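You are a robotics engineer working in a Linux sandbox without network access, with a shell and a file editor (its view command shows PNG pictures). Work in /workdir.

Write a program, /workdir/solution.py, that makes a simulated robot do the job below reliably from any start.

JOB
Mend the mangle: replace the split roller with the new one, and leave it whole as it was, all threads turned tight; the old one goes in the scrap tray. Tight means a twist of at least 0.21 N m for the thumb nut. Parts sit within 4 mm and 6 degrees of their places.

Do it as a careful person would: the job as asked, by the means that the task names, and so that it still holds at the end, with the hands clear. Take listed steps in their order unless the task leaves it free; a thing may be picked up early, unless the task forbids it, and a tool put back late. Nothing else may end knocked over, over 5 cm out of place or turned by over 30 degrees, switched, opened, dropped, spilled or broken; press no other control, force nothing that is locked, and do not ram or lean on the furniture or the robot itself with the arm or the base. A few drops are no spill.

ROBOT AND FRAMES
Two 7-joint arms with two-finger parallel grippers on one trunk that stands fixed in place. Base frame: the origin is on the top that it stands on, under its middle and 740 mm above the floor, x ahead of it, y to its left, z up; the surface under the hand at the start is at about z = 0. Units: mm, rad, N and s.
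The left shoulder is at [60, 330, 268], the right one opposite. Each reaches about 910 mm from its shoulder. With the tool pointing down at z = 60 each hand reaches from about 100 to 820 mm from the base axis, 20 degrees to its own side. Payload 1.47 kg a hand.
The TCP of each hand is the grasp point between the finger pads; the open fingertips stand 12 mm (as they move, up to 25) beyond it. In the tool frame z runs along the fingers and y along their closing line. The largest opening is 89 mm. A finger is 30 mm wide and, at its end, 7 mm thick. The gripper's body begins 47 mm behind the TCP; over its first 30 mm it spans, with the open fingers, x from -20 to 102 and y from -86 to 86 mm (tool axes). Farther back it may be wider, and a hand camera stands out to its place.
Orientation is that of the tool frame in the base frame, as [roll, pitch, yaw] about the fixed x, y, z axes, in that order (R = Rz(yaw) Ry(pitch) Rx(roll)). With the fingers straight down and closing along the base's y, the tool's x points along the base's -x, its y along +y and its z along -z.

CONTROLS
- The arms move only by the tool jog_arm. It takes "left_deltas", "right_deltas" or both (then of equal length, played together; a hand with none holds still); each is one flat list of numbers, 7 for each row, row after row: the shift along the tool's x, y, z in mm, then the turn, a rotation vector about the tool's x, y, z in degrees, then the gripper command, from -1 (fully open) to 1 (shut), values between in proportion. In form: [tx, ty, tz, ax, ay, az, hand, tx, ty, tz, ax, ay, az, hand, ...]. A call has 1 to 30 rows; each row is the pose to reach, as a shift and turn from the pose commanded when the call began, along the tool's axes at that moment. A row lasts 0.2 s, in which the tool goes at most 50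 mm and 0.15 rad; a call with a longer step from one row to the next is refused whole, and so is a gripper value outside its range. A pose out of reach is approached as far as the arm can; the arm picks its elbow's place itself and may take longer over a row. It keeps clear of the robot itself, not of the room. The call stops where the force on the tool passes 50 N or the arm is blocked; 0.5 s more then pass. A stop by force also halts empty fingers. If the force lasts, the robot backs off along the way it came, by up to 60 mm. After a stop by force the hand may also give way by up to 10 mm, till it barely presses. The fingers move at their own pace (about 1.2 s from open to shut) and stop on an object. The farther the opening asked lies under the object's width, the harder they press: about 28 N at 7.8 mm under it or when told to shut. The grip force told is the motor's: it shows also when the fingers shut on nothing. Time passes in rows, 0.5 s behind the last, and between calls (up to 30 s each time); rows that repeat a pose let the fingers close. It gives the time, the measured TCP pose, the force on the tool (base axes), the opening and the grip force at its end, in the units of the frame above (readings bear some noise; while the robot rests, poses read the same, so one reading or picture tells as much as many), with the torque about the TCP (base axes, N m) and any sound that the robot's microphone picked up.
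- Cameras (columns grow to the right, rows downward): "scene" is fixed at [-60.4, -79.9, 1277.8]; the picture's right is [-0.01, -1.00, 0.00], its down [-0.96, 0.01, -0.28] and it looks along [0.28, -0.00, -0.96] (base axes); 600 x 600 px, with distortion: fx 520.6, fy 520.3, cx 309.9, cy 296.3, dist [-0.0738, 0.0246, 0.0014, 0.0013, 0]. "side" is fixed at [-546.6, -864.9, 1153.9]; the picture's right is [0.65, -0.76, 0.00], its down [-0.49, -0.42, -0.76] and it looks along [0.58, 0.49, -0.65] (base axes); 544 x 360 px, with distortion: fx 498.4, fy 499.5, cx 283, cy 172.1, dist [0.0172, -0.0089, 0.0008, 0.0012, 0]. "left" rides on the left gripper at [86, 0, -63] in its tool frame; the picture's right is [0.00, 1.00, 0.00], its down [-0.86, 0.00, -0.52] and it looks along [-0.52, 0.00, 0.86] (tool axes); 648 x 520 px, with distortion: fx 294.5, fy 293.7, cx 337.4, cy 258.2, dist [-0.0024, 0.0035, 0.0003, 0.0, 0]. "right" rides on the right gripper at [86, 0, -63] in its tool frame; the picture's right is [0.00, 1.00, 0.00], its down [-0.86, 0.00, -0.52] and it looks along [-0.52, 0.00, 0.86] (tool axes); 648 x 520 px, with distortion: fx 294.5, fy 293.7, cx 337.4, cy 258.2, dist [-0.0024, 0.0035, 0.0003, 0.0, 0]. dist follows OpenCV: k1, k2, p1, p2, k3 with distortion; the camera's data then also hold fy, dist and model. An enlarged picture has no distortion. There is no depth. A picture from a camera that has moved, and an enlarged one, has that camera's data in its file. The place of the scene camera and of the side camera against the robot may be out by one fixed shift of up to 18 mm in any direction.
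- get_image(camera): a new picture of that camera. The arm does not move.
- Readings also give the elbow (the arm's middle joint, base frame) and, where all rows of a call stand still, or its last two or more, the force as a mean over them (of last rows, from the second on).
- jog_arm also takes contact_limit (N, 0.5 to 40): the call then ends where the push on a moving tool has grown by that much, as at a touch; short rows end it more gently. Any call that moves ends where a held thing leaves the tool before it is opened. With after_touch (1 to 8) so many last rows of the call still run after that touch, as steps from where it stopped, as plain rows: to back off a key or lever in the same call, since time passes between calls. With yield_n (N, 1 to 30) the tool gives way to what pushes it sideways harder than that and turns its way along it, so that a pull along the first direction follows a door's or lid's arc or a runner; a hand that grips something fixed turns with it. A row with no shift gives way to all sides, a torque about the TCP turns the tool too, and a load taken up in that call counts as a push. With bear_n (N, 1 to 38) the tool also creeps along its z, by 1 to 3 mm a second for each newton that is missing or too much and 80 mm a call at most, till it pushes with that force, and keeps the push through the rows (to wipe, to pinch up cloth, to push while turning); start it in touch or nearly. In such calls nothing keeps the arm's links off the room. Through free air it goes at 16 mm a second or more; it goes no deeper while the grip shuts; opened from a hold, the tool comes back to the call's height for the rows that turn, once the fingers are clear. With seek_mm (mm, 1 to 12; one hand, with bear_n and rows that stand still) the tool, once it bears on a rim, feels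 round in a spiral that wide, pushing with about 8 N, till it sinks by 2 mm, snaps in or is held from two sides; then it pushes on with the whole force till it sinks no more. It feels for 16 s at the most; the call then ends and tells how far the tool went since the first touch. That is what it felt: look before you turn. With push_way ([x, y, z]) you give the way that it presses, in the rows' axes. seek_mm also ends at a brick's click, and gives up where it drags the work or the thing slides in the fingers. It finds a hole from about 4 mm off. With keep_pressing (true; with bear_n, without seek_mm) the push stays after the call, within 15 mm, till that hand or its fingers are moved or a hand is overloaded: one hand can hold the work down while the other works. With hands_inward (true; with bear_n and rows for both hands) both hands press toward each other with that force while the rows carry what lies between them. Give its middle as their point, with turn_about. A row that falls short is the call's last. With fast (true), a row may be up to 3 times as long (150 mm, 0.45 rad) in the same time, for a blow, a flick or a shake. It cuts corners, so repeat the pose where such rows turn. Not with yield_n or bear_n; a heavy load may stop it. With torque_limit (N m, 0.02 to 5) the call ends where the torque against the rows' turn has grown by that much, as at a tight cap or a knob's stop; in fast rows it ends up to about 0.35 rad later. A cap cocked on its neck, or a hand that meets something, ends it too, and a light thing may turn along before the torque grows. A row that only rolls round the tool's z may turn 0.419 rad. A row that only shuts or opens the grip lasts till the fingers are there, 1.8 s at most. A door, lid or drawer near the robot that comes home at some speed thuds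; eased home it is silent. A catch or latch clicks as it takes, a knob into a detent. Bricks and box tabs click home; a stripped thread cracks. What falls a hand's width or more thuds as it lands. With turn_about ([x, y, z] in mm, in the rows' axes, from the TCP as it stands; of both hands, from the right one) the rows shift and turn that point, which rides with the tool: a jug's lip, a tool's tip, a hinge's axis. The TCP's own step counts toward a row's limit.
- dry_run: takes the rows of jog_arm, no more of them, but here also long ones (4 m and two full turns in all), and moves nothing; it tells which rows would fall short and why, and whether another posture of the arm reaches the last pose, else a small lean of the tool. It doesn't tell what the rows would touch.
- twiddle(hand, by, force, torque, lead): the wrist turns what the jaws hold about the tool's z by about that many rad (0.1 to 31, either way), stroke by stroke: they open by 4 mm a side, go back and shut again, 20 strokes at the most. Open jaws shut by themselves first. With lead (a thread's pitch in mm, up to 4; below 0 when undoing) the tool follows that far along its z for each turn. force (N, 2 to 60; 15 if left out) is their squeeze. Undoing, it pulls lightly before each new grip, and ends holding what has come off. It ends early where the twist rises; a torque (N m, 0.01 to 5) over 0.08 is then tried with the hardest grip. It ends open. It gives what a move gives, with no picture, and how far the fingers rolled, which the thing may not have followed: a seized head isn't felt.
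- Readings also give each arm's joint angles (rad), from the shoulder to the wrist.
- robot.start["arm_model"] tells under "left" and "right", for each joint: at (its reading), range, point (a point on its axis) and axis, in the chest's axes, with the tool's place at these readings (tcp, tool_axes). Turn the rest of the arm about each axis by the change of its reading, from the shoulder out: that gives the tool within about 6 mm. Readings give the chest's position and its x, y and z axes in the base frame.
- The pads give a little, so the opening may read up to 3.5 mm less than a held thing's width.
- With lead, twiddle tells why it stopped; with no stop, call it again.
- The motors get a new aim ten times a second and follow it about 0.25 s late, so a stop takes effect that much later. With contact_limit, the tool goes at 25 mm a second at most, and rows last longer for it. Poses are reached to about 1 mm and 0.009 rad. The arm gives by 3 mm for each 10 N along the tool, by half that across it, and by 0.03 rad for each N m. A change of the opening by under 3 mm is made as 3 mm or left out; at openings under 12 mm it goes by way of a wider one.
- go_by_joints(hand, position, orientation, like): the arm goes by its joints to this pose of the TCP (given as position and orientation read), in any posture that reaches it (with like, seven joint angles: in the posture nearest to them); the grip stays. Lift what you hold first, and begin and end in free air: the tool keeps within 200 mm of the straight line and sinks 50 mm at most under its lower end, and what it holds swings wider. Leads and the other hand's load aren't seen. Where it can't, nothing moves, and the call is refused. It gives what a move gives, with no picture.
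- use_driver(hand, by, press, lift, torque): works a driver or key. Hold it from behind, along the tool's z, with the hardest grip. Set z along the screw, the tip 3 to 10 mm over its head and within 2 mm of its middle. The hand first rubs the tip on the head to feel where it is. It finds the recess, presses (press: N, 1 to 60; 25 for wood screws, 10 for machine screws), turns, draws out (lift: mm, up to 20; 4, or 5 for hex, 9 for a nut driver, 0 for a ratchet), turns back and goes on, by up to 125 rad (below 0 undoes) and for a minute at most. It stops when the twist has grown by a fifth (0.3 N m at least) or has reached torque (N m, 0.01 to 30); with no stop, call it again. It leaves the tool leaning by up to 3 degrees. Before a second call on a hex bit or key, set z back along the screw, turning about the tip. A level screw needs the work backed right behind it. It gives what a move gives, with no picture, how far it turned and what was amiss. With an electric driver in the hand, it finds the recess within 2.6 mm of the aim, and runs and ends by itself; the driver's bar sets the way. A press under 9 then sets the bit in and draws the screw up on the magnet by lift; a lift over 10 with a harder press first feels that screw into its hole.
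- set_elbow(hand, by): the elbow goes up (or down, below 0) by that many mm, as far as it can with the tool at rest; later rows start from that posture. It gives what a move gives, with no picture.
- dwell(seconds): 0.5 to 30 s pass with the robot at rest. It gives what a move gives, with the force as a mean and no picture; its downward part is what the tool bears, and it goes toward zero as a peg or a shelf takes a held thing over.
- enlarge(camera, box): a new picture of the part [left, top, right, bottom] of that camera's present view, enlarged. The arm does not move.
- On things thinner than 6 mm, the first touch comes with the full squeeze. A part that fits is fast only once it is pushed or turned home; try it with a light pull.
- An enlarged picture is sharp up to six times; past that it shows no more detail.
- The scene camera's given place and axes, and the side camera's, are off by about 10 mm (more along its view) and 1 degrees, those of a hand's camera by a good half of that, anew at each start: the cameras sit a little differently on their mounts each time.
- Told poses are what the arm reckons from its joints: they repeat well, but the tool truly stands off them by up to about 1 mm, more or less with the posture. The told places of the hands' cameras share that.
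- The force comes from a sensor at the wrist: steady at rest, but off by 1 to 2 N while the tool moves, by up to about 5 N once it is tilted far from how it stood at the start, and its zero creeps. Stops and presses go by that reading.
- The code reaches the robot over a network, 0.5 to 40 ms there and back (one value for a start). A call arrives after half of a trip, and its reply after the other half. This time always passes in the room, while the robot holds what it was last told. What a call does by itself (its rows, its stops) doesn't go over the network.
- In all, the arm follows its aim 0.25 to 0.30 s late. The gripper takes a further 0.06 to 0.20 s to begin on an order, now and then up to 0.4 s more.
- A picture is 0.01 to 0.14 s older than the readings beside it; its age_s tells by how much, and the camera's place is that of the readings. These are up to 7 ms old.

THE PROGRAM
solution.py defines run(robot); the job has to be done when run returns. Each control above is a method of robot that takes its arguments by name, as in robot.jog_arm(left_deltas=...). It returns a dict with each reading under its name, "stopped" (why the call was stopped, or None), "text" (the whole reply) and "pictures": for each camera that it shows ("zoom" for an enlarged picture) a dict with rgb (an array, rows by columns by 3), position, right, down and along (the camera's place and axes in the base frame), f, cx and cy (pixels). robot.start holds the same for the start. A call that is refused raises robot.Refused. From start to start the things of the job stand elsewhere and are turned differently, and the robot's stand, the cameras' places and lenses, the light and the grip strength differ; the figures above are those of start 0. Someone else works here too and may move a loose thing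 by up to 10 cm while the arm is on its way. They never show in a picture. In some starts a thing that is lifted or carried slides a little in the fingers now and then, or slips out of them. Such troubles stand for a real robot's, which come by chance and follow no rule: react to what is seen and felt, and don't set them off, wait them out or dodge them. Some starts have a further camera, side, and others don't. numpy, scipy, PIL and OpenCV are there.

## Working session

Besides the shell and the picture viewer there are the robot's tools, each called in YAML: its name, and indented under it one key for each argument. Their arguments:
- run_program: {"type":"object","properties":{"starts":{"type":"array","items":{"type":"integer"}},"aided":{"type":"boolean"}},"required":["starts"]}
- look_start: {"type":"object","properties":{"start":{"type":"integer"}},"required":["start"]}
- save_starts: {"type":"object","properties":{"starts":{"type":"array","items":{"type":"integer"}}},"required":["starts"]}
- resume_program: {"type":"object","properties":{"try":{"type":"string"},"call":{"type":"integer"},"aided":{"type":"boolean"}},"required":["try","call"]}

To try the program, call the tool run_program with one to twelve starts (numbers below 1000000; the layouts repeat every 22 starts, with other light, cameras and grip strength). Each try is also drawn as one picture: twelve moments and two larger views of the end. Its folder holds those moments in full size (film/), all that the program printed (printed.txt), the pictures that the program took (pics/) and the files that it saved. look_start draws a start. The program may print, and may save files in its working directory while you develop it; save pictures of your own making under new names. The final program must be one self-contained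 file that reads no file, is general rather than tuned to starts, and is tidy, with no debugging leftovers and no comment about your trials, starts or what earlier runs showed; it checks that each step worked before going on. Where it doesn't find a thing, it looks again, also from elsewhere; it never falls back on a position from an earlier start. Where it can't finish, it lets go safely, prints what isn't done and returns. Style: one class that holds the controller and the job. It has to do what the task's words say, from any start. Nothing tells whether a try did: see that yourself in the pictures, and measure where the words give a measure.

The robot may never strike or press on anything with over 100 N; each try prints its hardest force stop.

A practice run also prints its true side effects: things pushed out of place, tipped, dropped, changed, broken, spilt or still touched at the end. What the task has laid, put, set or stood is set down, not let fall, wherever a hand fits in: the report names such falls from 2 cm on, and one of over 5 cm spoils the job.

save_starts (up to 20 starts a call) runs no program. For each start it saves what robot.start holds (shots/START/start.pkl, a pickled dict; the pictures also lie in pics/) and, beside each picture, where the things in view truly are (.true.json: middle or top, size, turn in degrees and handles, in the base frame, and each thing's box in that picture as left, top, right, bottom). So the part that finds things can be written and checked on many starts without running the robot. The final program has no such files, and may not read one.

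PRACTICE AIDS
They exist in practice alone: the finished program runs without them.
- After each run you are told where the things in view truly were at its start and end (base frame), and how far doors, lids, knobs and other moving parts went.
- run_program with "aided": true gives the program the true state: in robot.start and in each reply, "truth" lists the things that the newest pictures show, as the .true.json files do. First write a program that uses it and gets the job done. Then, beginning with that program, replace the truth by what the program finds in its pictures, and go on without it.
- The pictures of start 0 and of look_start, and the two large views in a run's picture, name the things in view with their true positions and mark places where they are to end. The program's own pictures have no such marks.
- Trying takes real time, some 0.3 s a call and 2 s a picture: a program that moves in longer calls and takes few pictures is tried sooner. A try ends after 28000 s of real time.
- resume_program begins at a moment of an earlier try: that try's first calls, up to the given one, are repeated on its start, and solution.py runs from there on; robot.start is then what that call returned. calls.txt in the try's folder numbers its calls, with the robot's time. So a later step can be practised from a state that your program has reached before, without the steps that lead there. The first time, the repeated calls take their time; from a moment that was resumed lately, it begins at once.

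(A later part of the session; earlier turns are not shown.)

```bash
cd /workdir; sed -n 520,1010p src/60_mender.py
```

```text
    # ------------------------------------------------------------------------------ taking and putting

    def free_places(self, part, hand, rest):
        """Poses in which a part can rest on the table with room round it, with their costs."""
        free = self.bare.astype(np.uint8)
        origin = self.grid[0, 0, :2]
        for thing in self.things:
            if thing.pose is not None and thing is not part and not thing.seated:
                corners = moved(thing.pose, list(itertools.product(*np.c_[thing.kind.boxes[:, 0].min(0), thing.kind.boxes[:, 1].max(0)])))
                outline = cv2.convexHull(np.rint((corners[:, :2] - origin) / 6).astype(np.int32))
                cv2.fillConvexPoly(free, outline, 0)
                cv2.polylines(free, [outline], True, 0, 13 if corners[:, 2].max() > 100 else 1)
        room = cv2.distanceTransform(free, cv2.DIST_L2, 5) * 6
        spots = self.grid[::4, ::4][room[::4, ::4] > 25]
        spine = np.linspace(-120, 120, 7) if is_long(part.kind) else np.zeros(1)
        reach = np.linalg.norm(spots[:, :2] - self.arms[hand].shoulder[:2], axis=1)
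        far = np.linalg.norm(spots[:, :2] - moved(self.frame.pose, part.seat[:3, 3])[:2], axis=1)
        base = far / 110 + (np.maximum(reach - 540, 0) + np.maximum(260 - reach, 0) + np.maximum(160 - spots[:, 0], 0)) / 15
        places = []
        for yaw in heading(self.frame.pose) + np.arange(12) * 30 * DEG:
            cells = np.rint((spots[:, None, :2] + np.outer(spine, (math.cos(yaw), math.sin(yaw))) - origin) / 6).astype(int)
            cells = np.clip(cells, 0, np.array(room.shape[::-1]) - 1)
            costs = base + 4 * crowding(room[cells[..., 1], cells[..., 0]].min(1) - 12 - part.kind.boxes[:, 1, 1].max(), 60)
            for _ in range(4):
                if len(costs) and np.isfinite(costs.min()):
                    spot = spots[costs.argmin()]
                    places.append((upright(*spot[:2], 0, yaw) @ rest, costs.min()))
                    costs = np.where(np.linalg.norm(spots - spot, axis=1) < 90, np.inf, costs)
        return places

    def endings(self, part, place, hand, grip, start):
        """Where a hand can put a part that it holds with a grip, as (cost, part's pose, height to hover at), best first."""
        kind, rest = part.kind, best_rest(part.kind, grip)
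        if place is None:
            ends = self.free_places(part, hand, rest)
            if part.hand and part.origin is not None:
                ends.append((part.origin, 60.0))
        else:
            seat = place.pose @ (part.seat if place is self.frame else TRAY_SEAT)
            ends = [(pose, 0.0) for pose in same_seats(kind, seat)]
        if not ends:
            return []
        hover = 60 if place is None else 130 if place is self.tray else hover_height(kind) - part.seat[2, 3]
        chains = [[raised(pose @ grip, by) for by in (4 * (place is None), 25, hover)] for pose, _ in ends]
        for next_grip, _ in righting_grips(kind, rest)[:1] if place is None and is_toppled(kind, rest) else ():
            chains = [[backed(pose @ next_grip, 10), *chain] for chain, (pose, _) in zip(chains, ends)]
        costs = self.handiness(hand, chains, kind.width + 12, part)
        hovers = np.array([start, *(chain[-1] for chain in chains)])
        rolls = postures(self.arms[hand], hovers, 0)[0][:, 6]
        costs += np.maximum(np.linalg.norm(hovers[:, :3, 3] - start[:3, 3], axis=1) / 90, np.abs(rolls - rolls[0]) / 0.28)[1:]
        found = [(cost + extra, pose, hover) for cost, (pose, extra) in zip(costs, ends) if np.isfinite(cost)]
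        return sorted(found, key=lambda ending: ending[0])

    def turning_cost(self, part, hand):
        """About the seconds that a hand loses in changing its grip while it turns a nut."""
        grip = grips_of(NUT, False)[0][0]
        chains = [[pose @ grip] for pose in same_seats(NUT, self.frame.pose @ part.seat)]
        return 150 / (np.isfinite(self.handiness(hand, chains, NUT.width + 10, part)).sum() + 0.1)

    def holds_on(self, part, stage):
        """The holds on a part for which the fingers have room: plain ones at stage 0, tilted ones at 1, rough ones at 2."""
        kind = part.kind
        if stage < 2:
            holds = [] if part.glimpses else proper_holds(kind, part.pose, stage == 1)
        else:
            holds = [] if part.seated else rough_holds(kind, part.pose, 20 if part.glimpses else 9)
        if part.seated or not holds:
            return holds
        checks = [((hold.tool, hold.width - 6), (hold.tool, hold.opening), (backed(hold.tool, 80), hold.opening)) for hold in holds]
        balls = {opening: hand_balls(opening) for hold in holds for opening in (hold.width - 6, hold.opening)}
        centres = np.array([[moved(tool, balls[opening][:, :3]) for tool, opening in check] for check in checks])
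        rooms = (self.room_round(centres, hand_balls(0)[:, 3], part).min(2) - (-1, 0.5, 7)).min(1)
        holds = [hold for hold, room in zip(holds, rooms) if room > 0]
        if stage == 2:
            for hold, room in zip(holds, rooms[rooms > 0]):
                hold.cost += 20 + 2 * crowding(room, 4)
            holds = [hold for hold in sorted(holds, key=lambda hold: hold.cost)[:400]
                     if is_workable(kind, best_rest(kind, hold.grip) @ hold.grip, -3.5)]
        return holds

    def takings(self, part, place, rough):
        """The ways to take a part, best first. Those that aren't direct can only bring it to the table. Rough holds are
        considered if there are no others, or if they are asked for."""
        kind, found = part.kind, []
        lift = hover_height(kind) - part.seat[2, 3] if part.seated else 60
        for stage in range(3):
            if any(taking.direct and taking.cost < 55 for taking in found) or stage == 2 and found and not rough:
                break
            holds = self.holds_on(part, stage)
            chains = np.array([[backed(hold.tool, 80), backed(hold.tool, 25), hold.tool, raised(hold.tool, lift)] for hold in holds])
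            for hand in HANDS:
                costs, onward = np.array([hold.cost for hold in holds], float), {}
                for opening in {hold.opening for hold in holds}:
                    chosen = [hold.opening == opening for hold in holds]
                    costs[chosen] += self.handiness(hand, chains[chosen], opening, part)
                if kind is NUT and (part.seated or place is self.frame and stage < 2 and not is_toppled(kind, part.pose)):
                    costs += self.turning_cost(part, hand)
                for number in np.argsort(costs)[:min(16, np.isfinite(costs).sum())]:
                    hold, chain = holds[number], list(chains[number])
                    key = hold.grip.tobytes()
                    if key not in onward:
                        ends = self.endings(part, place, hand, hold.grip, chain[-1]) if hold.direct else []
                        onward[key] = (ends or self.endings(part, None, hand, hold.grip, chain[-1]), bool(ends))
                    ends, direct = onward[key]
                    if ends:
                        cost = costs[number] + self.start_cost(hand, chain[0]) + ends[0][0] + 55 * (not direct)
                        found.append(Record(cost=cost, hand=hand, hold=hold, chain=chain, lift=lift, direct=direct))
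        return sorted(found, key=lambda taking: taking.cost)

    def approach(self, part, place):
        """Bring a hand over a part and look at it. Gives the way to take it, and the tool's pose for that."""
        for _ in range(5):
            for taking in self.takings(part, place, part.misses > 1)[:6]:
                hand, chain = taking.hand, taking.chain
                self.openings[hand] = taking.hold.opening
                peeks = [chain[0] @ shift(x=60 - part.kind.along)] * (is_long(part.kind) and not part.seated)
                if any(self.go(hand, start, chain, part) for start in (*peeks, chain[0])):
                    break
                self.shunned.append((hand, chain[0]))
            else:
                part.misses += 1
                self.review(part, self.seek(self.frame if part.seated else part))
                continue
            planned = part.pose
            seen = self.measure(part, self.look(hand))
            if is_near(part.kind, planned, part.pose, 15, 0.2):
                tool = aligned(part.kind, part.pose, planned) @ inverse(planned) @ taking.hold.tool
                if seen and self.in_reach(hand, self.rows_to(hand, [backed(tool, 30), tool, raised(tool, taking.lift)])):
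                    return taking, tool
                self.shunned.append((hand, chain[0]))
        raise RuntimeError(f"no hand gets to the {part.name}")

    def has_stayed(self, part, view):
        """Whether a view shows a loose part where it was seen last."""
        before, others = part.pose, self.shapes_but(part)[1]
        share = fit_pose([view], part.form, before, [1.5, 1.5, 1, 0.01, 0.01, 0.02], others=others).share
        if share < 0.65 and self.find(part, [view], 150):
            return gap(before @ shift(*part.kind.middle), part.pose @ shift(*part.kind.middle))[0] < 5
        return share > 0.4

    def take(self, part, place):
        """Grip a part and lift it clear. Tells whether it can go to the place with that grip."""
        taking, tool = self.approach(part, place)
        hand, hold, kind = taking.hand, taking.hold, part.kind
        over = backed(tool, kind.depth + 14 + kind.boxes[:, 1, 2].max() - kind.pinch)
        self.move(hand, backed(tool, 70), over)
        if self.move(hand, tool, step=5, contact_limit=5) and gap(self.tool(hand), tool)[0] > 2.5:
            self.missed(part, taking, f"the fingers met something on their way to the {part.name}")
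        if not part.seated and not part.glimpses and not self.has_stayed(part, self.look(hand)):
            raise RuntimeError(f"the {part.name} isn't between the fingers")
        free = self.force(hand)
        self.grip(hand, 0)
        width = self.reply[hand + "_width"]
        if not (width > 0.4 * hold.width if hold.rough else -4.5 < width - hold.width < 2.5):
            self.missed(part, taking, f"the fingers missed the {part.name}")
        part.hand, part.width, part.gripped, part.held = hand, width, inverse(hold.grip), inverse(hold.grip)
        part.handled, part.misses, part.glimpses, part.origin = True, 0, [], None if part.seated else part.pose
        if part.seated:
            self.give_way(hand, free)
            if kind is NUT:
                self.unscrew(part)
            self.draw_out(part)
        else:
            self.rise(hand, taking.lift, step=20, **{} if is_level(kind, part.pose) else {"contact_limit": kind.weight + 8})
            if free[2] - self.force(hand)[2] > kind.weight + 2:
                self.lower(hand, tool, 0, 8)
                self.let_go(part)
                self.review(part, self.seek(part))
                self.missed(part, taking, f"something else came up with the {part.name}")
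        return taking.direct

    def missed(self, part, taking, why):
        """Give up a try at gripping a part; from the second on, another way is taken."""
        part.misses += 1
        self.shunned += [(taking.hand, taking.chain[0])] * (part.misses > 1)
        raise RuntimeError(why)

    def draw_out(self, part):
        """Lift a part out of the mangle, gently while it is guided."""
        hand, kind = part.hand, part.kind
        part.seated = False
        self.check_load(hand)
        for _ in range(4):
            if not self.rise(hand, max(1, kind.entry + 5 - part.pose[2, 3]), step=5, contact_limit=kind.weight + 8):
                self.rise(hand, hover_height(kind) - part.pose[2, 3], step=25)
                return
            self.move(hand, shift(*np.clip(0.17 * self.force(hand)[:2], -1.5, 1.5), -1) @ self.aims[hand])
        part.seated = True
        raise RuntimeError(f"the {part.name} sticks in the mangle")

    def peeks(self, part, hover, place):
        """Poses at or beside a hover pose from which the camera sees a place past a held part, best first."""
        def cost(tool):
            view = Record(**vars(self.last_view))
            view.pose = tool @ self.mounts[part.hand]
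            view.covers = [(finger_shape(part.kind.width), tool), (part.kind.form, tool @ part.held)]
            count = len(visible_edges(view, place.kind.form, place.pose).index)
            return travel_time(self.tool(part.hand), tool) + 2 * travel_time(tool, hover) + max(0, 250 - count) / 10

        offsets = [(0, 0, 0)] * (not is_long(part.kind)) + list(itertools.product((-85, 35, 155), (-170, -75, 75, 170), (0, 60)))
        return sorted((shift(*moved(turn(z=heading(hover)), offset)) @ hover for offset in offsets), key=cost)[:8]

    def carry(self, part, place):
        """Bring a held part near its place and look at both. Gives the part's pose there, as the picture shows it."""
        hand = part.hand
        for _ in range(4):
            grip = inverse(part.held)
            for _, end, hover in self.endings(part, place, hand, grip, self.tool(hand))[:8]:
                chain = [raised(end @ grip, hover), end @ grip]
                if any(self.go(hand, start, chain, part) for start in (self.peeks(part, chain[0], place) if place else chain[:1])):
                    break
            else:
                raise RuntimeError(f"the {hand} hand finds no way with the {part.name}")
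            view = self.look(hand)
            self.measure_load(part, view)
            if place is not None:
                if part.lost:
                    raise RuntimeError(f"the {part.name} doesn't lie in the fingers as it should")
                planned = place.pose
                if not (self.measure(place, view) and is_near(place.kind, planned, place.pose, 15, 0.1)):
                    continue
                end = place.pose @ inverse(planned) @ end
            if gap(grip, inverse(part.held))[1] < 0.1:
                return end, hover
        raise RuntimeError(f"the {part.name} can't be aimed at its place")

    def let_go(self, part, by=12):
        """Open the fingers and draw them back."""
        hand, part.hand = part.hand, None
        self.grip(hand, max(part.width, part.kind.width) + by)
        self.move(hand, backed(self.aims[hand], 12), backed(self.aims[hand], 80), step=35)

    def set_down(self, part, place):
        """Set a held part down on the table or in the tray."""
        hand = part.hand
        end, hover = self.carry(part, place)
        goal = end @ inverse(part.held)
        doubt = 25 * part.lost
        self.move(hand, raised(goal, hover), raised(goal, (36 if place else 12) + doubt), step=30)
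        height = self.lower(hand, goal, 6 + doubt / 2, 3)
        if height is None or height > 3.5 + doubt:
            self.move(hand, raised(goal, hover), step=25)
            self.bare &= np.linalg.norm(self.grid - end[:3, 3] * (1, 1, 0), axis=2) > (0 if place else 40)
            raise RuntimeError(f"the {part.name} found no even ground")
        tipping = abs(goal[2, 1]) > 0.6
        self.let_go(part, 4 if tipping else 12)
        part.pose, part.lost = end, part.lost or tipping
        if place is self.tray:
            view = self.look(hand)
            if self.measure(part, view) and (np.abs(moved(inverse(place.pose), part.pose[:3, 3])) > (22, 34, 34)).any():
                raise RuntimeError(f"the {part.name} doesn't lie in the tray")

    def refit(self, part):
        """Put a held part into its seat in the mangle, and look whether it sits. Where it catches, try beside."""
        hand, kind = part.hand, part.kind
        for attempt, (x, y) in enumerate(((0, 0), (0, 0), (1, 0), (-1, 0), (0, 1), (0, -1), (0, 0), (1.5, 1), (-1.5, -1))):
            if attempt % 5 == 1 or attempt == 0:
                end = self.carry(part, self.frame)[0]
            else:
                self.measure_load(part, self.look(hand))
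            if self.feel_in(part, end @ shift(x * kind.play, y * kind.play) @ inverse(part.held)):
                break
            self.draw_out(part)
        else:
            raise RuntimeError(f"the {part.name} won't go into its seat")
        part.seated = True
        if kind is NUT:
            self.screw_on(part)
        self.let_go(part)
        self.put_mangle(self.frame.pose)
        self.check_seat(part, self.look(hand))

    def feel_in(self, part, goal):
        """Lower a part into its seat, or a nut onto the start of its thread. Where it rubs or catches on the way, it
        goes on from a little beside. Tells whether it got there."""
        hand, kind = part.hand, part.kind
        entry = kind.entry - part.seat[2, 3]
        self.move(hand, raised(goal, hover_height(kind) - part.seat[2, 3]))
        self.move(hand, raised(goal, entry + 3), step=15)
        goal, free = raised(goal, thread_height(part.turns)), self.force(hand)
        nudges = [BLOCK_LEAN, shift(x=0.6)] * (kind is BLOCK) + [shift(x=0.6), shift(x=-0.6), shift(y=0.6), shift(y=-0.6)]
        before, height = np.inf, self.lower(hand, goal, 3.5, 4)
        while height is not None and height > 2 and kind is not NUT:
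            tool, aside = self.tool(hand), np.clip(0.2 * (self.force(hand) - free)[:2], -0.7, 0.7)
            goal = upright(*tool[:2, 3] + aside, goal[2, 3], heading(tool @ inverse(goal))) @ shift(*-goal[:3, 3]) @ goal
            if height > before - 2:
                if height > entry - 5 or not nudges:
                    break
                goal = goal @ part.held @ nudges.pop(0) @ inverse(part.held)
            self.move(hand, raised(goal, height + 1))
            before, height = height, self.lower(hand, goal, 4.5, 8)
        if kind is NUT and height is not None and height > 2:
            self.jog(hand, [[0] * 7], bear_n=6, seek_mm=3)
            height = self.tool(hand)[2, 3] - goal[2, 3]
        return height is not None and -5 < height < 2

    def sits(self, part, view):
        """Whether a view shows a part in its seat, and not over or beside it."""
        seat, others = raised(self.frame.pose @ part.seat, thread_height(part.turns)), self.shapes_but(part)[1]
        close = fit_pose([view], part.kind.form, seat, SEAT_SPREAD, seat, others)
        loose = fit_pose([view], part.kind.form, seat, [3, 3, 4, 0.03, 0.03, 0.03], seat, others)
        found = raised(loose.pose, max(0.0, seat[2, 3] - loose.pose[2, 3]))
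        return close.share > 0.5 and (is_near(part.kind, seat, found, 3.6, 5 * DEG) or loose.share < close.share + 0.1)

    def check_seat(self, part, view):
        if self.measure(part, view) and not self.sits(part, view):
            raise RuntimeError(f"the {part.name} doesn't sit in its place")

    # ---------------------------------------------------------------------------------------- nuts

    def swing(self, part):
        """The span over which the hand that holds a nut can roll: its heading in the middle, and the roll to each side."""
        hand, arm, limits = part.hand, self.arms[part.hand], []
        for way in (-1, 1):
            rolls = way * 0.2 * np.arange(1, 30)
            angles, reached = follow(arm, self.angles(hand), [[self.tool(hand) @ turn(z=roll) for roll in rolls]])
            at_hand, at_arm = self.clearance(hand, angles, NUT.width + 10, part)
            count, spare = int(np.cumprod(reached & (at_hand > 0) & (at_arm > 0)).sum()), 0
            while count and not self.in_reach(hand, [[0, 0, 0, 0, 0, roll, NUT.width + 10] for roll in rolls[:count]]):
                count, spare = count - 1, 1
            limits.append(way * 0.2 * max(0, count - spare))
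        low, high = np.array(limits) * 5.78 / max(5.78, limits[1] - limits[0])
        return Record(middle=heading(self.tool(hand)) - (low + high) / 2, half=(high - low) / 2)

    def rolled(self, part, span):
        return wrapped(span.middle - heading(self.tool(part.hand)))

    def stroke(self, part, span, angle, pace=0.417, **limit):
        """Turn a nut along its thread by an angle, or by the whole span if that is less. Where the span ends too soon, the
        hand first lets go and rolls back. Tells whether the limit ended the stroke."""
        def shares(roll, step):
            return np.linspace(0, 1, math.ceil(abs(roll) / step) + 1)

        if span.half < 0.35:
            raise RuntimeError(f"the {part.hand} hand has no room to turn the {part.name}")
        now, forth = self.rolled(part, span), np.clip(angle, -2 * span.half, 2 * span.half)
        back = np.clip(now + forth, -span.half, span.half) - forth - now
        back *= abs(back) > 0.03
        sink = thread_height(part.turns) - thread_height(part.turns - forth / (2 * math.pi))
        rows = [[0, 0, 0, 0, 0, back * share, NUT.width + 10] for share in shares(back, 0.417)] if back else []
        rows += [[0, 0, sink * share, 0, 0, back + forth * share, 0] for share in shares(forth, pace)]
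        stopped = self.jog(part.hand, rows, **limit)
        if self.fell_short():
            span.half = min(span.half, abs(self.rolled(part, span))) - 0.2
        if self.reply[part.hand + "_width"] < NUT.width + 4:
            part.turns -= (self.rolled(part, span) - now - back) / (2 * math.pi)
        return stopped

    def unscrew(self, part):
        """Turn a gripped nut off its thread, till it follows a light pull."""
        hand, span = part.hand, self.swing(part)
        for _ in range(math.ceil(36 / max(span.half, 0.3))):
            self.stroke(part, span, -2 * math.pi * max(0.4, THREAD_TURNS + 0.2 - part.turns))
            if part.turns > THREAD_TURNS:
                height = self.tool(hand)[2, 3]
                stopped = self.jog(hand, [[0, 0, -by, 0, 0, 0, 0] for by in range(5)], contact_limit=5)
                if not stopped and self.tool(hand)[2, 3] > height + 2:
                    return
                self.jog(hand, [[0, 0, self.tool(hand)[2, 3] - height + 1, 0, 0, 0, 0]])
        raise RuntimeError(f"the {part.name} won't come off its thread")

    def screw_on(self, part):
        """Turn a nut that stands on the start of its thread down, slowly near its seat, and tighten it."""
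        span, part.turns = self.swing(part), THREAD_TURNS
        angle, pace = span.half - self.rolled(part, span), 0.417
        for _ in range(10 + math.ceil(36 / max(span.half, 0.3))):
            if self.stroke(part, span, angle, pace, torque_limit=0.1) and self.tighten(part, span):
                if part.turns > 2:
                    raise RuntimeError(f"the {part.name} jams on its thread")
                part.turns = 0.0
                return
            angle, pace = (2 * math.pi * (part.turns - 0.15), 0.417) if part.turns > 0.25 else (1.8, 0.1)
        raise RuntimeError(f"the {part.name} turns without coming tight")

    def tighten(self, part, span):
        """Roll back for a fresh grip on a nut, and turn it on in small steps. Tells whether it held against the twist
        in two of them."""
        hand, now = part.hand, self.rolled(part, span)
        back = np.clip(span.half - 1.1, -span.half, now) - now
        self.jog(hand, [[0, 0, 0, 0, 0, back * share / 3, NUT.width + 10] for share in range(4)])
        slack, twists = self.reply[hand + "_ft_torque"][2], [0.0, 0.0]
        self.grip(hand, 0)
        for _ in range(int(min(1.1, 2 * span.half) / 0.05)):
            self.jog(hand, [[0, 0, 0, 0, 0, 0.05, 0]])
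            twists = sorted([*twists, self.reply[hand + "_ft_torque"][2] - slack])[-2:]
            if twists[0] > WANTED_TWIST:
                break
        return twists[0] > TIGHT_TWIST + 0.04

    # ----------------------------------------------------------------------------------------- job

    def back_off(self, part):
        """After a step that failed: leave a seated part where it is, and lift a hand that is among the things."""
        if part.hand and part.seated:
            self.let_go(part)
        for hand in HANDS:
            if self.aims[hand][2, 3] < 330:
                if not self.load(hand):
                    self.grip(hand, max(self.openings[hand], part.kind.width + 12))
                lifts = [(raised if self.load(hand) else backed)(self.aims[hand], by) for by in (25, 50, 75)]
                if self.in_reach(hand, self.rows_to(hand, lifts)):
                    self.drive(hand, lifts)

    def recover(self, part):
        """Find a part that has slipped: back in the mangle, if it slipped over its seat, or else on the table."""
        seat = self.frame.pose @ part.seat
        view = self.look_at(seat[:3, 3], HANDS, height=340) if math.dist(part.pose[:2, 3], seat[:2, 3]) < 20 else None
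        if view and self.measure_mangle(view):
            flipped = fit_pose([view], part.form, self.frame.pose @ part.seat @ SPRING_FLIP, SEAT_SPREAD, others=self.shapes_but(part)[1])
            if part.kind is SPRING and flipped.share > 0.75:
                part.pose, part.lost = flipped.pose, False
            elif self.sits(part, view):
                part.seated, part.lost = True, False
                self.put_mangle(self.frame.pose)
        if part.lost:
            self.review(part, self.seek(part))

    def review(self, part, views):
        """Measure again what stands loose round a part, since that may have been pushed."""
        points = moved(part.pose, part.kind.outposts)
        for thing in self.things:
            loose = not (thing is part or thing is self.frame or thing is self.leaflet or thing.seated or thing.hand)
            if loose and room_to_boxes(points, np.zeros(len(points)), thing.kind.boxes, thing.pose).min() < 150:
                self.find(thing, views, 150)

    def lies_free(self, part):
        """Whether a part lies where it is in the way of no other thing."""
        points = moved(part.pose, part.form.corners)
        return all(room_to_boxes(points, np.zeros(len(points)), thing.kind.boxes, thing.pose).min() > 25
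                   for thing in self.things if thing is not part and thing.pose is not None)

    def bring(self, part, place):
        """Bring a part into the mangle, into the tray or, with no place, onto the table. A grip with which that fails
        twice is given up: the part is set down on the table and taken afresh."""
        failed, chances = False, 0
        for _ in range(10):
            try:
                if failed:
                    failed = False
                    self.back_off(part)
                if part.lost and not part.hand:
                    self.recover(part)
                    if place is None and self.lies_free(part):
                        return
                if not part.hand:
                    chances = 2 * self.take(part, place)
                goal, chances = place if chances > 0 else None, chances - 1
                if goal is self.frame:
                    self.refit(part)
                else:
                    self.set_down(part, goal)
                if goal is place:
                    return
            except RuntimeError as snag:
                print(f"Trying again: {snag}.")
                failed = True
        raise RuntimeError(f"the {part.name} couldn't be brought to its place")

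    def mend(self):
        steps = [(part, None, "take off the " + part.name) for part in self.stack]
        steps += [(self.old, self.tray, "scrap the split roller"), (self.new, self.frame, "put in the new roller")]
        steps += [(part, self.frame, "put back the " + part.name) for part in self.stack[::-1]]
        try:
            self.survey()
            while steps:
                self.bring(*steps[0][:2])
                print(f"Done: {steps.pop(0)[2]}.")
        except (RuntimeError, self.robot.Refused) as snag:
            print(f"Stopped: {snag}. Not done: {', '.join(step[2] for step in steps)}.")
        self.finish()

    def finish(self):
        """Leave nothing in the hands, and take them clear of the work."""
        for part in self.things:
            try:
                if part.hand:
                    self.back_off(part)
                if part.hand:
                    self.bring(part, None)
            except (RuntimeError, self.robot.Refused) as snag:
                print(f"The {part.name} couldn't be set down: {snag}.")
        for hand in HANDS:
            try:
                self.step_aside(hand)
            except (RuntimeError, self.robot.Refused) as snag:
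                print(f"The {hand} hand isn't aside: {snag}.")


def run(robot):
    Mender(robot).mend()
```

```bash
cd /workdir; cat src/00_head.py src/10_solids.py src/20_things.py; cat dev/t19.py
```

```text
"""Mend the mangle: strip it from the top, change the split roller, build it up again.

Lengths are in mm and angles in rad. Poses are 4 x 4 matrices in the robot's base frame. Parts are found
by fitting their shapes to the edges in the hand cameras' pictures; the arms' ways are tried on a model
of the robot and the table before they are driven.
"""
import itertools
import math
from types import SimpleNamespace as Record

import cv2
import numpy as np
from scipy.optimize import least_squares
from scipy.spatial import ConvexHull
from scipy.spatial.transform import Rotation

DEG = math.pi / 180
HANDS = ("left", "right")
UP = np.array([0.0, 0.0, 1.0])


# ---------------------------------------------------------------------------------------------- poses

def shift(x=0.0, y=0.0, z=0.0):
    pose = np.eye(4)
    pose[:3, 3] = x, y, z
    return pose


def turn(x=0.0, y=0.0, z=0.0):
    """Pose of a rotation vector."""
    pose = np.eye(4)
    pose[:3, :3] = cv2.Rodrigues(np.array([x, y, z], float))[0]
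    return pose


def inverse(pose):
    back = np.eye(4)
    back[:3, :3] = pose[:3, :3].T
    back[:3, 3] = -pose[:3, :3].T @ pose[:3, 3]
    return back


def pose_of(six):
    return shift(*six[:3]) @ turn(*six[3:])


def six_of(pose):
    return np.concatenate([pose[:3, 3], Rotation.from_matrix(pose[:3, :3]).as_rotvec()])


def moved(pose, points):
    return np.asarray(points, float) @ pose[:3, :3].T + pose[:3, 3]


def raised(pose, by):
    return shift(z=by) @ pose


def heading(pose):
    return math.atan2(pose[1, 0], pose[0, 0])


def tilt(pose):
    return math.acos(np.clip(pose[2, 2], -1, 1))


def wrapped(angle):
    return (angle + math.pi) % (2 * math.pi) - math.pi


def upright(x, y, z, yaw):
    return shift(x, y, z) @ turn(z=yaw)


def hanging(x, y, z, yaw):
    """Tool pose with the fingers straight down and the camera's side towards the heading yaw."""
    return upright(x, y, z, yaw) @ turn(x=math.pi)


def gap(a, b):
    """Distance and angle between two poses."""
    six = six_of(inverse(a) @ b)
    return np.linalg.norm(six[:3]), np.linalg.norm(six[3:])


def between(start, goal, share, turn_share):
    six = six_of(inverse(start) @ goal)
    return start @ pose_of(np.r_[six[:3] * share, six[3:] * turn_share])


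def straight(start, goal, step=45.0):
    """Poses along the straight way from start to goal, each within one row of the one before."""
    six = six_of(inverse(start) @ goal)
    count = max(1, math.ceil(np.linalg.norm(six[:3]) / step), math.ceil(np.linalg.norm(six[3:]) / 0.14))
    return [start @ pose_of(six * (index + 1) / count) for index in range(count)]


def adjoint(pose):
    """Carries a small shift and turn from a pose's own axes into the axes that the pose is given in."""
    rotation = pose[:3, :3]
    return np.block([[rotation, cross_matrix(pose[:3, 3]) @ rotation], [np.zeros((3, 3)), rotation]])


def cross_matrix(v):
    return np.array([[0, -v[2], v[1]], [v[2], 0, -v[0]], [-v[1], v[0], 0]])


# --------------------------------------------------------------------------------------------- shapes

def solid(points, colour="any"):
    """Convex body with its face planes, and its edges with the normals of the faces beside them."""
    points = np.asarray(points, float)
    hull = ConvexHull(points)
    edges = []
    for face, neighbours in enumerate(hull.neighbors):
        for corner, other in enumerate(neighbours):
            normals = hull.equations[[face, other], :3]
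            if face < other and normals[0] @ normals[1] < 0.99999:
                edges.append((points[np.delete(hull.simplices[face], corner)], normals))
    corners = points[hull.vertices]
    middle = (corners.min(0) + corners.max(0)) / 2
    return Record(corners=corners, planes=np.unique(hull.equations.round(6), axis=0), edges=edges, middle=middle,
                  radius=np.linalg.norm(corners - middle, axis=1).max(), colour=colour)


def box(xs, ys, zs, colour="any", ease=0.0):
    """Box between two values of each coordinate, its edges rounded with the radius ease."""
    corners = np.array(list(itertools.product(xs, ys, zs)), float)
    if ease:
        outward = np.sign(corners - corners.mean(0))
        bulges = np.r_[np.eye(3), (1 - np.eye(3)) / math.sqrt(2)]
        corners = ((corners - ease * outward)[:, None] + ease * outward[:, None] * bulges).reshape(-1, 3)
    return solid(corners, colour)


def rod(radius, ends, colour="any", axis=2, at=(0, 0), sides=36):
    """Cylinder along a coordinate axis; at holds its other two coordinates."""
    ring = [(at[0] + radius * math.cos(a), at[1] + radius * math.sin(a)) for a in np.arange(sides) * 2 * math.pi / sides]
    return solid([(*point[:axis], end, *point[axis:]) for point in ring for end in ends], colour)


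def depth_in(body, points):
    """How far points lie inside a convex body; below 0 outside."""
    return -(points @ body.planes[:, :3].T + body.planes[:, 3]).max(1)


def intrusion(points, things):
    """How deep points reach into things, given as (shape, pose)."""
    return max(depth_in(body, moved(inverse(pose), points)).max() for form, pose in things for body in form.solids)


def resting(form, pose):
    """A pose raised or lowered till a shape touches the table."""
    return raised(pose, -moved(pose, form.corners)[:, 2].min())


def shape(solids, spacing, bores=()):
    """A thing made of convex bodies, with points along its edges. A bore (x, y, z, radius) adds the rim of a hole
    in a top face."""
    marks = []
    for body in solids:
        found = []
        for (a, b), normals in body.edges:
            length = np.linalg.norm(b - a)
            count = round(length / spacing + 0.3)
            for share in (np.arange(count) + 0.5) / count:
                found.append([a + share * (b - a), (b - a) / length, *normals])
        found = np.array(found)
        for other in solids:
            if other is not body:
                found = found[depth_in(other, found[:, 0]) < -0.05]
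        marks.append(found)
    for x, y, z, radius in bores:
        marks.append([[(x + radius * math.cos(a), y + radius * math.sin(a), z), (-math.sin(a), math.cos(a), 0), UP, UP]
                      for a in np.arange(16) * math.pi / 8])
    marks = np.concatenate(marks)
    bend = (marks[:, 2] * marks[:, 3]).sum(1)
    return Record(solids=solids, points=marks[:, 0], tangents=marks[:, 1], normals=marks[:, 2:],
                  sharp=(bend < 0.5) | (bend > 0.99999), corners=np.concatenate([body.corners for body in solids]))


def inner_points(form):
    """Points scattered through the bodies of a shape that have a colour."""
    points = np.random.default_rng(0).uniform(form.corners.min(0), form.corners.max(0), (9000, 3))
    return points[np.any([depth_in(body, points) > 0.8 for body in form.solids if body.colour], axis=0)]


def outposts_of(points, count=40):
    """Those of the points that lie as far from each other as they can."""
    chosen, apart = [], np.linalg.norm(points - points.mean(0), axis=1)
    for _ in range(count):
        chosen.append(points[apart.argmax()])
        apart = np.linalg.norm(points[:, None] - chosen, axis=2).min(1)
    return np.array(chosen)


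def joined(things):
    """One shape made of several, given as (shape, pose)."""
    solids = []
    for form, pose in things:
        for body in form.solids:
            normals = body.planes[:, :3] @ pose[:3, :3].T
            solids.append(Record(planes=np.c_[normals, body.planes[:, 3] - normals @ pose[:3, 3]], radius=body.radius,
                                 middle=moved(pose, body.middle), corners=moved(pose, body.corners), colour=body.colour))
    return Record(solids=solids, corners=np.concatenate([body.corners for body in solids]),
                  points=np.concatenate([moved(pose, form.points) for form, pose in things]),
                  tangents=np.concatenate([form.tangents @ pose[:3, :3].T for form, pose in things]),
                  normals=np.concatenate([form.normals @ pose[:3, :3].T for form, pose in things]),
                  sharp=np.concatenate([form.sharp for form, _ in things]))


def frame_shape():
    """The mangle's frame with the crank roller: x runs along the rollers, the origin lies on the table."""
    solids = [box((-140, 140), (-70, 70), (0, 12), "blue", ease=2.5), rod(22, (-99.7, 99.7), None, axis=0, at=(0, 85)),
              solid([(x, y, z) for x in (-112, 112) for y, z in ((-42, 39), (42, 39), (0, 56))], None)]
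    for end in (1, -1):
        faces = (112 * end, 128 * end)
        solids.append(rod(2.95, (202, 234), None, at=(120 * end, 20 * end), sides=16))
        solids.append(solid([(x, y, z) for x in faces for y, z in ((-60, 12), (60, 12), (-42, 79), (42, 79))], "blue"))
        for side in (1, -1):
            cheek = [(x, side * y, z) for x in faces for y in (7, 33.5) for z in (110, 199)]
            top = [(x, side * y, 202) for x in (112.4 * end, 127.6 * end) for y in (8.8, 30)]
            haunch = [(x, side * y, z) for x in faces for y, z in ((7, 79), (42, 79), (33.5, 110), (7, 110))]
            solids += [solid(cheek + top, "blue"), solid(haunch, "blue")]
    return shape(solids, 4)


def spring_shape():
    stations = [0, 11, 28, 45, 62, 80, 104, 128]
    solids = [box((-11, 11), (-7.5, 7.5), (7.4, 22.5), "grey", ease=0.5)]
    for end, (inner, outer) in itertools.product((1, -1), zip(stations[1:], stations[2:])):
        thickness = 3 * (1 + (outer <= 80) + (outer <= 45))
        solids.append(solid([(end * x, y, 12.5 * max(0, 1 - (x / 104) ** 2) + z)
                             for x in (inner, outer) for y in (-5.9, 5.9) for z in (0, thickness)], "grey"))
    return shape(solids, 2.5)


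def roller_shape(colour):
    return shape([rod(22, (-99.7, 99.7), colour, axis=0), rod(15.8, (-109.5, 109.5), None, axis=0),
                  rod(6.1, (-136, 136), None, axis=0, sides=16)], 4)


def tray_walls(inner, outer, heights, corner=0):
    half = outer - corner
    return [*(box((-100 - half, 100 + half), (inner * side, outer * side), heights, None) for side in (1, -1)),
            *(box(((100 + inner) * end, (100 + outer) * end), (-half, half), heights, None) for end in (1, -1))]


def tray_shape():
    """Only the tray's floor and rim show edges; its walls hide what is behind them."""
    form = shape([box((-151, 151), (-51, 51), (0, 5), "pale"), *tray_walls(53, 54, (25.5, 26), 6)], 5)
    form.solids += tray_walls(53, 54, (0, 25.5))
    return form


def finger_shape(opening):
    """What the fingers hide from the hand's camera, in the tool's frame."""
    half, tip = opening / 2, fingertip(opening)
    joints = ((16.5, -0.7, 8.5, -30, 1), (17, -0.7, 15, -62, -20), (20, -4, 30, -85, -48))
    fingers = [box((-x, x), (side * (half + inner), side * (half + outer)), (tip + back, tip + front))
               for x, inner, outer, back, front in joints for side in (1, -1)]
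    return Record(solids=[*fingers, box((-20, 20), (-50, 50), (-60, -46))])


def fingertip(opening):
    """How far the fingertips stand beyond the TCP."""
    return math.sqrt(55 ** 2 - (opening / 2 - 9) ** 2) - 30


def kind_of(form, levels, repeat=math.pi, extra=(), tumbles=(), **facts):
    """A kind of thing. It is looked for in slices at the levels, and looks the same after a turn by repeat.
    The boxes round its bodies, and the extra ones, are what the arms keep clear of. Its rests are the poses in
    which it can lie on the table: upright, and after each of the tumbles (degrees about its x and y)."""
    boxes = np.array([(body.corners.min(0), body.corners.max(0)) for body in (*form.solids, *extra)])
    rests = [resting(form, turn(*np.radians(tumble))) for tumble in ((0, 0), *tumbles)]
    return Record(form=form, levels=levels, repeat=repeat, boxes=boxes, rests=rests,
                  outposts=outposts_of(np.r_[form.corners, form.points]), core=inner_points(form),
                  middle=(form.corners.min(0) + form.corners.max(0)) / 2, brass=form.solids[0].colour == "brass", **facts)


# A part is gripped at its width, at the height pinch over its origin, which then lies depth beyond the TCP. The
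# camera's side of the hand points to one of its headings. It enters the mangle with its origin at the height entry.
# Rough holds lie up to twice the offset beside its middle, and close along its y after each of the turns in closings.
FRAME = kind_of(frame_shape(), (6, 150, 210), extra=[box((-205, 205), (-20, 20), (15, 105))])
NUT = kind_of(shape([rod(14.9, (5, 17), "brass"), rod(8.2, (0, 5), "brass")], 2, bores=[(0, 0, 17, 2.7)]), (11,), repeat=0,
              tumbles=((90, 0), (180, 0)), width=30, weight=0.6, pinch=11, depth=17, headings=(0,), along=0, entry=234, play=0.5,
              closings=((0, 0), (90, 0)), offset=5)
BAR = kind_of(shape([box((-104, 104), (-18, 18), (0, 16), "wood", ease=1.75),
                     *(box((101.1 * end, 139 * end), (-33, 33), (0, 16), "wood") for end in (1, -1))],
                    3, bores=[(120, 20, 16, 3.55), (-120, -20, 16, 3.55)]), (8,),
              width=36, weight=1.6, pinch=8, depth=19, headings=(0, math.pi), along=32, entry=234, play=0.6,
              closings=((0, 0),), offset=30)
SPRING = kind_of(spring_shape(), (2, 8, 14), tumbles=((90, 0), (180, 0)),
                 width=15, weight=1.35, pinch=15, depth=16, headings=(0, math.pi), along=0, entry=202, play=1.2,
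                 closings=((0, 0), (90, 0)), offset=28)
BLOCK = kind_of(shape([box((-9.1, 9.1), (-5.8, 5.8), (0, 43.8), "brass", ease=0.5),
                       box((-14.4, -9.1), (-14.9, 14.9), (20, 44), "brass", ease=0.5),
                       box((9.1, 14.6), (-14.9, 14.9), (20, 52), "brass", ease=0.5)], 1.5), (10, 35), repeat=2 * math.pi,
                tumbles=((90, 0), (-90, 0), (0, 90), (0, -90), (0, -161.2)), width=29, weight=1.3, pinch=38, depth=18,
                headings=(math.pi / 2, -math.pi / 2), along=0, entry=202, play=1.2,
                closings=((0, 0), (90, 0), (0, 0, 90)), offset=8)
ROLLER = kind_of(roller_shape("pale"), (0,),
                 width=44, weight=6.0, pinch=0, depth=12, headings=(0, math.pi), along=0, entry=208, play=2.2,
                 closings=((0, 0),), offset=18)
TRAY = kind_of(tray_shape(), (3,), extra=tray_walls(50.5, 56.5, (0, 30)))
REST = kind_of(shape([box((-130, 130), (-30, 30), (0, 8), "wood"),
                      *(box((114 * end, 126 * end), (-20, 20), (8, 37), "wood") for end in (1, -1))], 5), (6,))
LEAFLET = kind_of(shape([solid([(x, y + thick, z) for x in (-211, 211) for y, z in ((-97, 0), (56, 261)) for thick in (0, 2)],
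                               "pale")], 8), (25, 130, 240), repeat=2 * math.pi)
LEAFLET.boxes = np.array([((-215, 0.59 * z - 102, 0), (215, 102, z + 45)) for z in range(0, 265, 45)])

STACK = (("first thumb nut", NUT, upright(120, 20, 218, 0)),
         ("second thumb nut", NUT, upright(-120, -20, 218, math.pi)),
         ("top bar", BAR, shift(z=202)),
         ("leaf spring", SPRING, shift(z=178)),
         ("first bearing block", BLOCK, shift(120, 0, 134)),
         ("second bearing block", BLOCK, upright(-120, 0, 134, math.pi)))
ROLLER_SEAT = shift(z=128.6)
TRAY_SEAT = shift(z=26)
BLOCK_LEAN = shift(z=20) @ turn(y=-2 * DEG) @ shift(z=-20)  # swings a block's foot outward, past the roller's collar
SPRING_FLIP = shift(z=3) @ turn(x=math.pi)  # the spring upside down in its slots
SEAT_SPREAD = (1.5, 1.5, 0.7, 0.004, 0.004, 0.015)
THREAD_TURNS, THREAD_PITCH = 6.0, 1.0
TIGHT_TWIST, WANTED_TWIST = 0.21, 0.28


import sys,warnings,glob,time; warnings.simplefilter('ignore'); sys.path.insert(0,'/workdir/dev')
from t5 import *
def case(run,c0,name,most=4,v=False,show=None):
    r=load(run); keys=[k[0] for k in sorted(r.files) if k[0]>c0][:most]; m=mender_at(r,keys[0]-1); part=next(t for t in m.things if t.name.startswith(name)); views=[]
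    for c in keys:
        views.append(view_at(r,m,c)); t=time.time(); ok=m.find(part,views,260 if len(views)<4 else None)
        if ok or c==keys[-1]:
            tr=[(x.get('centre'),x.get('yaw')) for cc in keys for x in r.replies[cc-r.first].get('truth',[]) if x['name']==part.name.replace('first ','').replace('second ','')]
            mid=moved(part.pose,part.kind.middle); tr=min(tr,key=lambda x:np.linalg.norm(x[0]-mid)) if tr else None
            print(run[-3:],c0,name,len(views),'views',ok,brief(part.pose),'mid',mid.round(),'rest',is_at_rest(part.kind,part.pose),'vague',bool(part.glimpses),'truth',tr,'%.1fs'%(time.time()-t)); break
    return m,part,views
CASES=[('036_start143',170,'leaf spring'),('033_start137',162,'split'),('033_start144',179,'split'),('033_start143',170,'leaf spring'),('033_start141',481,'top bar'),('033_start141',391,'leaf spring'),('033_start140',202,'new'),
('022_start124',161,'split'),('022_start125',164,'second bear'),('022_start127',135,'first bear'),('022_start128',140,'first bear'),('022_start129',310,'top bar'),
       ('022_start130',50,'first thumb'),('022_start133',120,'leaf spring'),('022_start135',163,'split'),('022_start126',117,'leaf spring'),('022_start126',51,'first thumb'),('022_start127',51,'first thumb'),
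       ('020_start123',50,'first thumb'),('020_start121',169,'second bear'),('020_start121',200,'second bear'),('020_start121',274,'second bear'),('020_start116',307,'top bar'),('020_start113',108,'leaf spring'),('030_start130',50,'first thumb'),('029_start127',135,'first bear'),('024_start128',140,'first bear')]
if __name__=='__main__':
    for c in CASES: case(*c,most=10)
```

```bash
cd /workdir; cat dev/t5.py; cat dev/t12.py; cat dev/sweep.sh; cat dev/log.py | head -120
```

```text
import sys,time; sys.path.insert(0,'/workdir/dev')
import rec, pickle, plain as P
from rec import *
def mender_at(r,n):
    st={**r.replies[0],'pictures':{h:dict(position=[0,0,0],right=[1,0,0],down=[0,1,0],along=[0,0,1]) for h in HANDS}}
    m=P.Mender(Record(start=st)); d=pickle.loads(r.states[n])
    m.bare=np.unpackbits(d.pop('bare'))[:m.bare.size].reshape(m.bare.shape)>0
    for t,s in zip(m.things,d.pop('things')): t.__dict__.update(s)
    m.__dict__.update(d); m.reply=reading(r,n); return m
def view_at(r,m,c):
    h=r.replies[c-r.first]['kw']['camera']; m.reply=reading(r,c); return m.view(h,{'pictures':{h:loadpic(r.files[c,h])}})
def brief(pose): return "(%.1f %.1f %.1f | %.1f %.1f %.1f)"%(*pose[:3,3],*Rotation.from_matrix(pose[:3,:3]).as_euler("xyz",degrees=True))
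def verbose():
    f=P.fit_pose
    def g(*a,**k):
        fit=f(*a,**k); print('     fit',brief(fit.pose),'%.2f'%fit.share,fit.count); return fit
    P.fit_pose=g
if __name__=='__main__':
    import warnings; warnings.simplefilter('ignore')
    r=load('014'); verbose()
    for c in (169,177,179,181,184):
        m=mender_at(r,176); v=view_at(r,m,c); t=time.time(); b=m.things[9]
        print(c,m.find(b,[v],150),brief(b.pose),'%.1f s'%(time.time()-t))
import sys,warnings,re; warnings.simplefilter('ignore'); sys.path.insert(0,'/workdir/dev')
from t5 import *
cv2.setNumThreads(1)
LAST=[]
f0=P.fit_pose
def g(*a,**k):
    fit=f0(*a,**k); LAST.append(fit); return fit
P.fit_pose=g
def tops(pose):
    near=[f.share*min(1,f.count/60) for f in LAST if pose is not None and np.linalg.norm(f.pose[:2,3]-pose[:2,3])<20]; far=[f.share*min(1,f.count/60) for f in LAST if pose is None or np.linalg.norm(f.pose[:2,3]-pose[:2,3])>=20]
    LAST.clear(); return '%.2f/%.2f'%(max(near+[0]),max(far+[0]))
for name in sys.argv[1:]:
    r=load(name); n=next(f['n'] for f in r.fits if f['name']=='LEAFLET')
    m=mender_at(r,n); T={t['name']:t for t in r.replies[0]['truth']}
    views=[]
    for h in HANDS:
        m.reply=r.replies[0]; views.append(m.view(h,{'pictures':{h:loadpic(r.files[0,h])}}))
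    views+=[view_at(r,m,c) for c,h in sorted(r.files) if 0<c<=n]
    for t in (m.tray,m.leaflet,m.rest,m.new): t.pose=None
    out=name[-3:]; t0=time.time()
    ok=m.find(m.leaflet,views); out+=f' leaflet {ok and m.leaflet.pose[:2,3].round()} {tops(m.leaflet.pose)}'
    ok=m.find(m.tray,views); out+=f" tray {ok and (m.tray.pose[:2,3]-T['scrap']['top'][:2]).round(1)} {tops(m.tray.pose)}"
    ok=m.find(m.new,views); out+=f" new {ok and (m.new.pose[:3,3]-T['new roller']['centre']).round(1)} {tops(m.new.pose)}"
    if ok:
        m.rest.pose=upright(*m.new.pose[:2,3],0,heading(m.new.pose)); ok=m.find(m.rest,views,200); out+=f' rest {ok and m.rest.pose[:2,3].round()} {tops(m.rest.pose)}'
    out+=' %.0fs'%(time.time()-t0)
    for c in sorted({f['n'] for f in r.fits if f['name']=='TRAY' and f['n']>140})[:1]:
        p=m.tray.pose; m=mender_at(r,c); m.tray.pose=p if p is not None else m.tray.pose; v=view_at(r,m,c); ok=m.find(m.tray,[v],150); out+=f" close {ok and (m.tray.pose[:2,3]-T['scrap']['top'][:2]).round(1)} {tops(m.tray.pose)}"
    print(out,flush=True)
#!/bin/bash
# usage: sweep.sh name "starts" [mock args]
n=$1; st=($2); shift; shift
cp /workdir/dev/plain.py /tmp/plain_$n.py
export PLAIN=/tmp/plain_$n.py OMP_NUM_THREADS=1 PYTHONWARNINGS=ignore
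a=(); b=()
for i in "${!st[@]}"; do if (( i % 2 )); then b+=(${st[$i]}); else a+=(${st[$i]}); fi; done
python3 /workdir/dev/mock.py ${a[@]} "$@" > /tmp/sw_${n}_a.txt 2>&1 &
python3 /workdir/dev/mock.py ${b[@]} "$@" > /tmp/sw_${n}_b.txt 2>&1
wait
cat /tmp/sw_${n}_a.txt /tmp/sw_${n}_b.txt
import pickle, sys, time, traceback, warnings
warnings.simplefilter("ignore")
np.set_printoptions(precision=2, suppress=True, linewidth=250)
LOG = open("log.txt", "w", buffering=1)
FITS, REPLIES, STATES, NOW = [], [], {}, Record(n=0, pic=0, cpu=time.process_time(), total=0.0, mender=None, tries=0, said="", done=0, most=5, longest=1400)
KINDS = dict(FRAME=FRAME, NUT=NUT, BAR=BAR, SPRING=SPRING, BLOCK=BLOCK, ROLLER=ROLLER, TRAY=TRAY, REST=REST, LEAFLET=LEAFLET)
CAM = shift(86.25, 0, -63.2) @ turn(z=math.pi / 2) @ turn(x=-31.12 * DEG)
_print = print
def print(*a):
    if not str(a[0]).startswith("Done") and a[0] != NOW.said: _print(f"[{NOW.n}]", str(a[0]).replace("Trying again: the ", "").replace(" out of the fingers", ""), *a[1:])
    NOW.said, NOW.done = a[0], NOW.done + str(a[0]).startswith("Done")
    _print("#####", *a, file=LOG)
    if str(a[0]).startswith("Trying"):
        NOW.tries += 1
        if NOW.tries > NOW.most: raise KeyError("too many tries")
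    if str(a[0]).startswith("Done"): NOW.tries = 0
def note(*a): _print("     ", *a, file=LOG)
def callers(n=3):
    return ">".join([f.name for f in traceback.extract_stack()[:-2] if f.name not in ("jog", "drive", "<module>", "run", "mend", "call", "<genexpr>", "wrapped_", "found_")][-n:])
def brief(pose):
    e = Rotation.from_matrix(pose[:3, :3]).as_euler("xyz", degrees=True)
    return "(%.1f %.1f %.1f | %.1f %.1f %.1f)" % (*pose[:3, 3], *e)
def state_of(m):
    d = {k: v for k, v in m.__dict__.items() if k in ("openings", "mounts", "doubt", "shunned", "waiting", "arms", "aims")}
    d["bare"] = np.packbits(m.bare)
    d["things"] = [{k: v for k, v in t.__dict__.items() if k not in ("kind", "form")} for t in m.things]
    return pickle.dumps(d)
class Logged:
    def __init__(self, robot):
        self.r, self.start, self.Refused = robot, robot.start, robot.Refused
        REPLIES.append({k: v for k, v in robot.start.items() if k != "pictures"})
        for p in robot.start.get("pictures", {}).values(): p["call"] = NOW.n
    def __getattr__(self, name):
        def call(**kw):
            cpu = time.process_time() - NOW.cpu; NOW.total += cpu
            hand = kw.get("hand") or kw.get("camera") or ("left" if "left_deltas" in kw else "right")
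            if NOW.mender is not None and (name == "get_image" or "contact_limit" in kw or True): STATES[NOW.n] = state_of(NOW.mender)
            NOW.n += 1
            if NOW.mender is not None and NOW.mender.reply.get("t", 0) - self.start.get("t", 0) > NOW.longest: raise KeyError("too long")
            try: r = getattr(self.r, name)(**kw)
            except self.Refused as e:
                note("REFUSED", name, e); raise
            REPLIES.append({**{k: v for k, v in r.items() if k not in ("pictures",)}, "name": name, "kw": kw})
            for p in r.get("pictures", {}).values(): p["call"] = NOW.n
            rows = np.array(kw.get(hand + "_deltas", [])).reshape(-1, 7)
            extra = {k: v for k, v in kw.items() if "limit" in k or k in ("bear_n", "seek_mm", "yield_n")}
            if name == "dry_run": s = f"{len(rows)} rows " + ("SHORT " + r["text"][:300].replace("\n", "|") if "fall short" in r["text"] else "ok")
            elif name == "get_image":
                s = ""
            else:
                o = np.degrees(r[hand + "_orientation"])
                s = (f"{len(rows)}r {rows[-1, :6].round(1).tolist()} " if len(rows) else "") + f"{extra or ''} -> {r[hand + '_position']} ({o[0] % 360 - 180:.1f} {o[1]:.1f} {o[2]:.1f}) F{r.get(hand + '_mean force', r[hand + '_force'])} T{r[hand + '_ft_torque']} w{r[hand + '_width']} {str(r['stopped'] or '').replace('stopped in row ', 'STOP ')[:(7 if 'as much as was asked' in str(r['stopped']) else 400)]}"
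                odd = [l for l in r.get("text", "").split("\n") if ("out of reach" in l or not l.startswith(("t:", "left", "right", "chest", "stops so", "head pan"))) and l.strip() and not r["stopped"] and name != "get_image"]
                if odd: s += " TEXT " + "|".join(odd)[:400]
            _print(f"{NOW.n} t{r.get('t', 0):.0f}" + (f" cpu{cpu:.1f}" if cpu > 0.5 else ""), hand[0].upper(), name[:4], callers(2), s, file=LOG)
            if name == "get_image" and "truth" in r: note("truth", [(t["name"][-6:], t.get("centre", t.get("top")), t.get("yaw")) for t in r["truth"] if t["name"][-5:] not in ("scrap",) and "crank" not in t["name"]])
            NOW.cpu = time.process_time()
            return r
        return call
_view_of, _fit_pose = view_of, fit_pose
def view_of(picture):
    view = _view_of(picture); view.call = picture.get("call"); view.picture = {k: v for k, v in picture.items() if k != "rgb"}
    return view
def fit_pose(views, form, pose, spread, pivot=None, others=(), sweep=True):
    fit = _fit_pose(views, form, pose, spread, pivot, others, sweep)
    name = next((k for k, kind in KINDS.items() if kind.form.solids[0].radius == form.solids[0].radius), "?")
    six = six_of(inverse(pose) @ fit.pose)
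    if callers(1) != "fitted": note("fit", callers(1), name, [v.call for v in views], brief(fit.pose), "moved", six[:3], six[3:] / DEG, "share %.2f n %d" % (fit.share, fit.count))
    edges = [visible_edges(v, form, fit.pose, others) for v in views]
    FITS.append(dict(n=NOW.n, name=name, who=callers(1), guess=pose, pose=fit.pose, share=fit.share, count=fit.count, spread=spread, pivot=pivot,
                     views=[(v.call, v.hand, v.pose, e.pixels.astype(np.float32), e.outline) for v, e in zip(views, edges)]))
    return fit
_mm = Mender.measure_mangle
def wrapped_(self, view):
    seen = _mm(self, view)
    six = six_of(inverse(CAM) @ self.mounts[view.hand])
    note("mangle", brief(self.frame.pose), "seen", seen, "mount", six[:3], six[3:] / DEG)
    return seen
Mender.measure_mangle = wrapped_
_find = Mender.find
def found_(self, thing, views, radius=None):
    first, before = len(FITS), thing.pose
    ok = _find(self, thing, views, radius)
    note("find", thing.name, ok, radius, [v.call for v in views][-3:], brief(thing.pose) if ok else "", "was", None if before is None else brief(before), "shares", sorted({round(float(f["share"]), 2) for f in FITS[first:]})[::-1][:3])
    return ok
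Mender.find = found_
def restore(m, blob):
    d = pickle.loads(blob)
    m.bare = np.unpackbits(d.pop("bare"))[:m.bare.size].reshape(m.bare.shape) > 0
    for t, s in zip(m.things, d.pop("things")): t.__dict__.update(s)
    m.__dict__.update(d)
def body(m): m.mend()
def run(robot):
    try:
        NOW.mender = Mender(Logged(robot))
        body(NOW.mender)
    except Exception:
        note(traceback.format_exc()); print("ABORT", traceback.format_exc().splitlines()[-1])
    finally:
        print("steps %d/14 cpu %.0f" % (NOW.done, NOW.total))
        pickle.dump(dict(fits=FITS, replies=REPLIES, states=STATES), open("record.pkl", "wb"))
```

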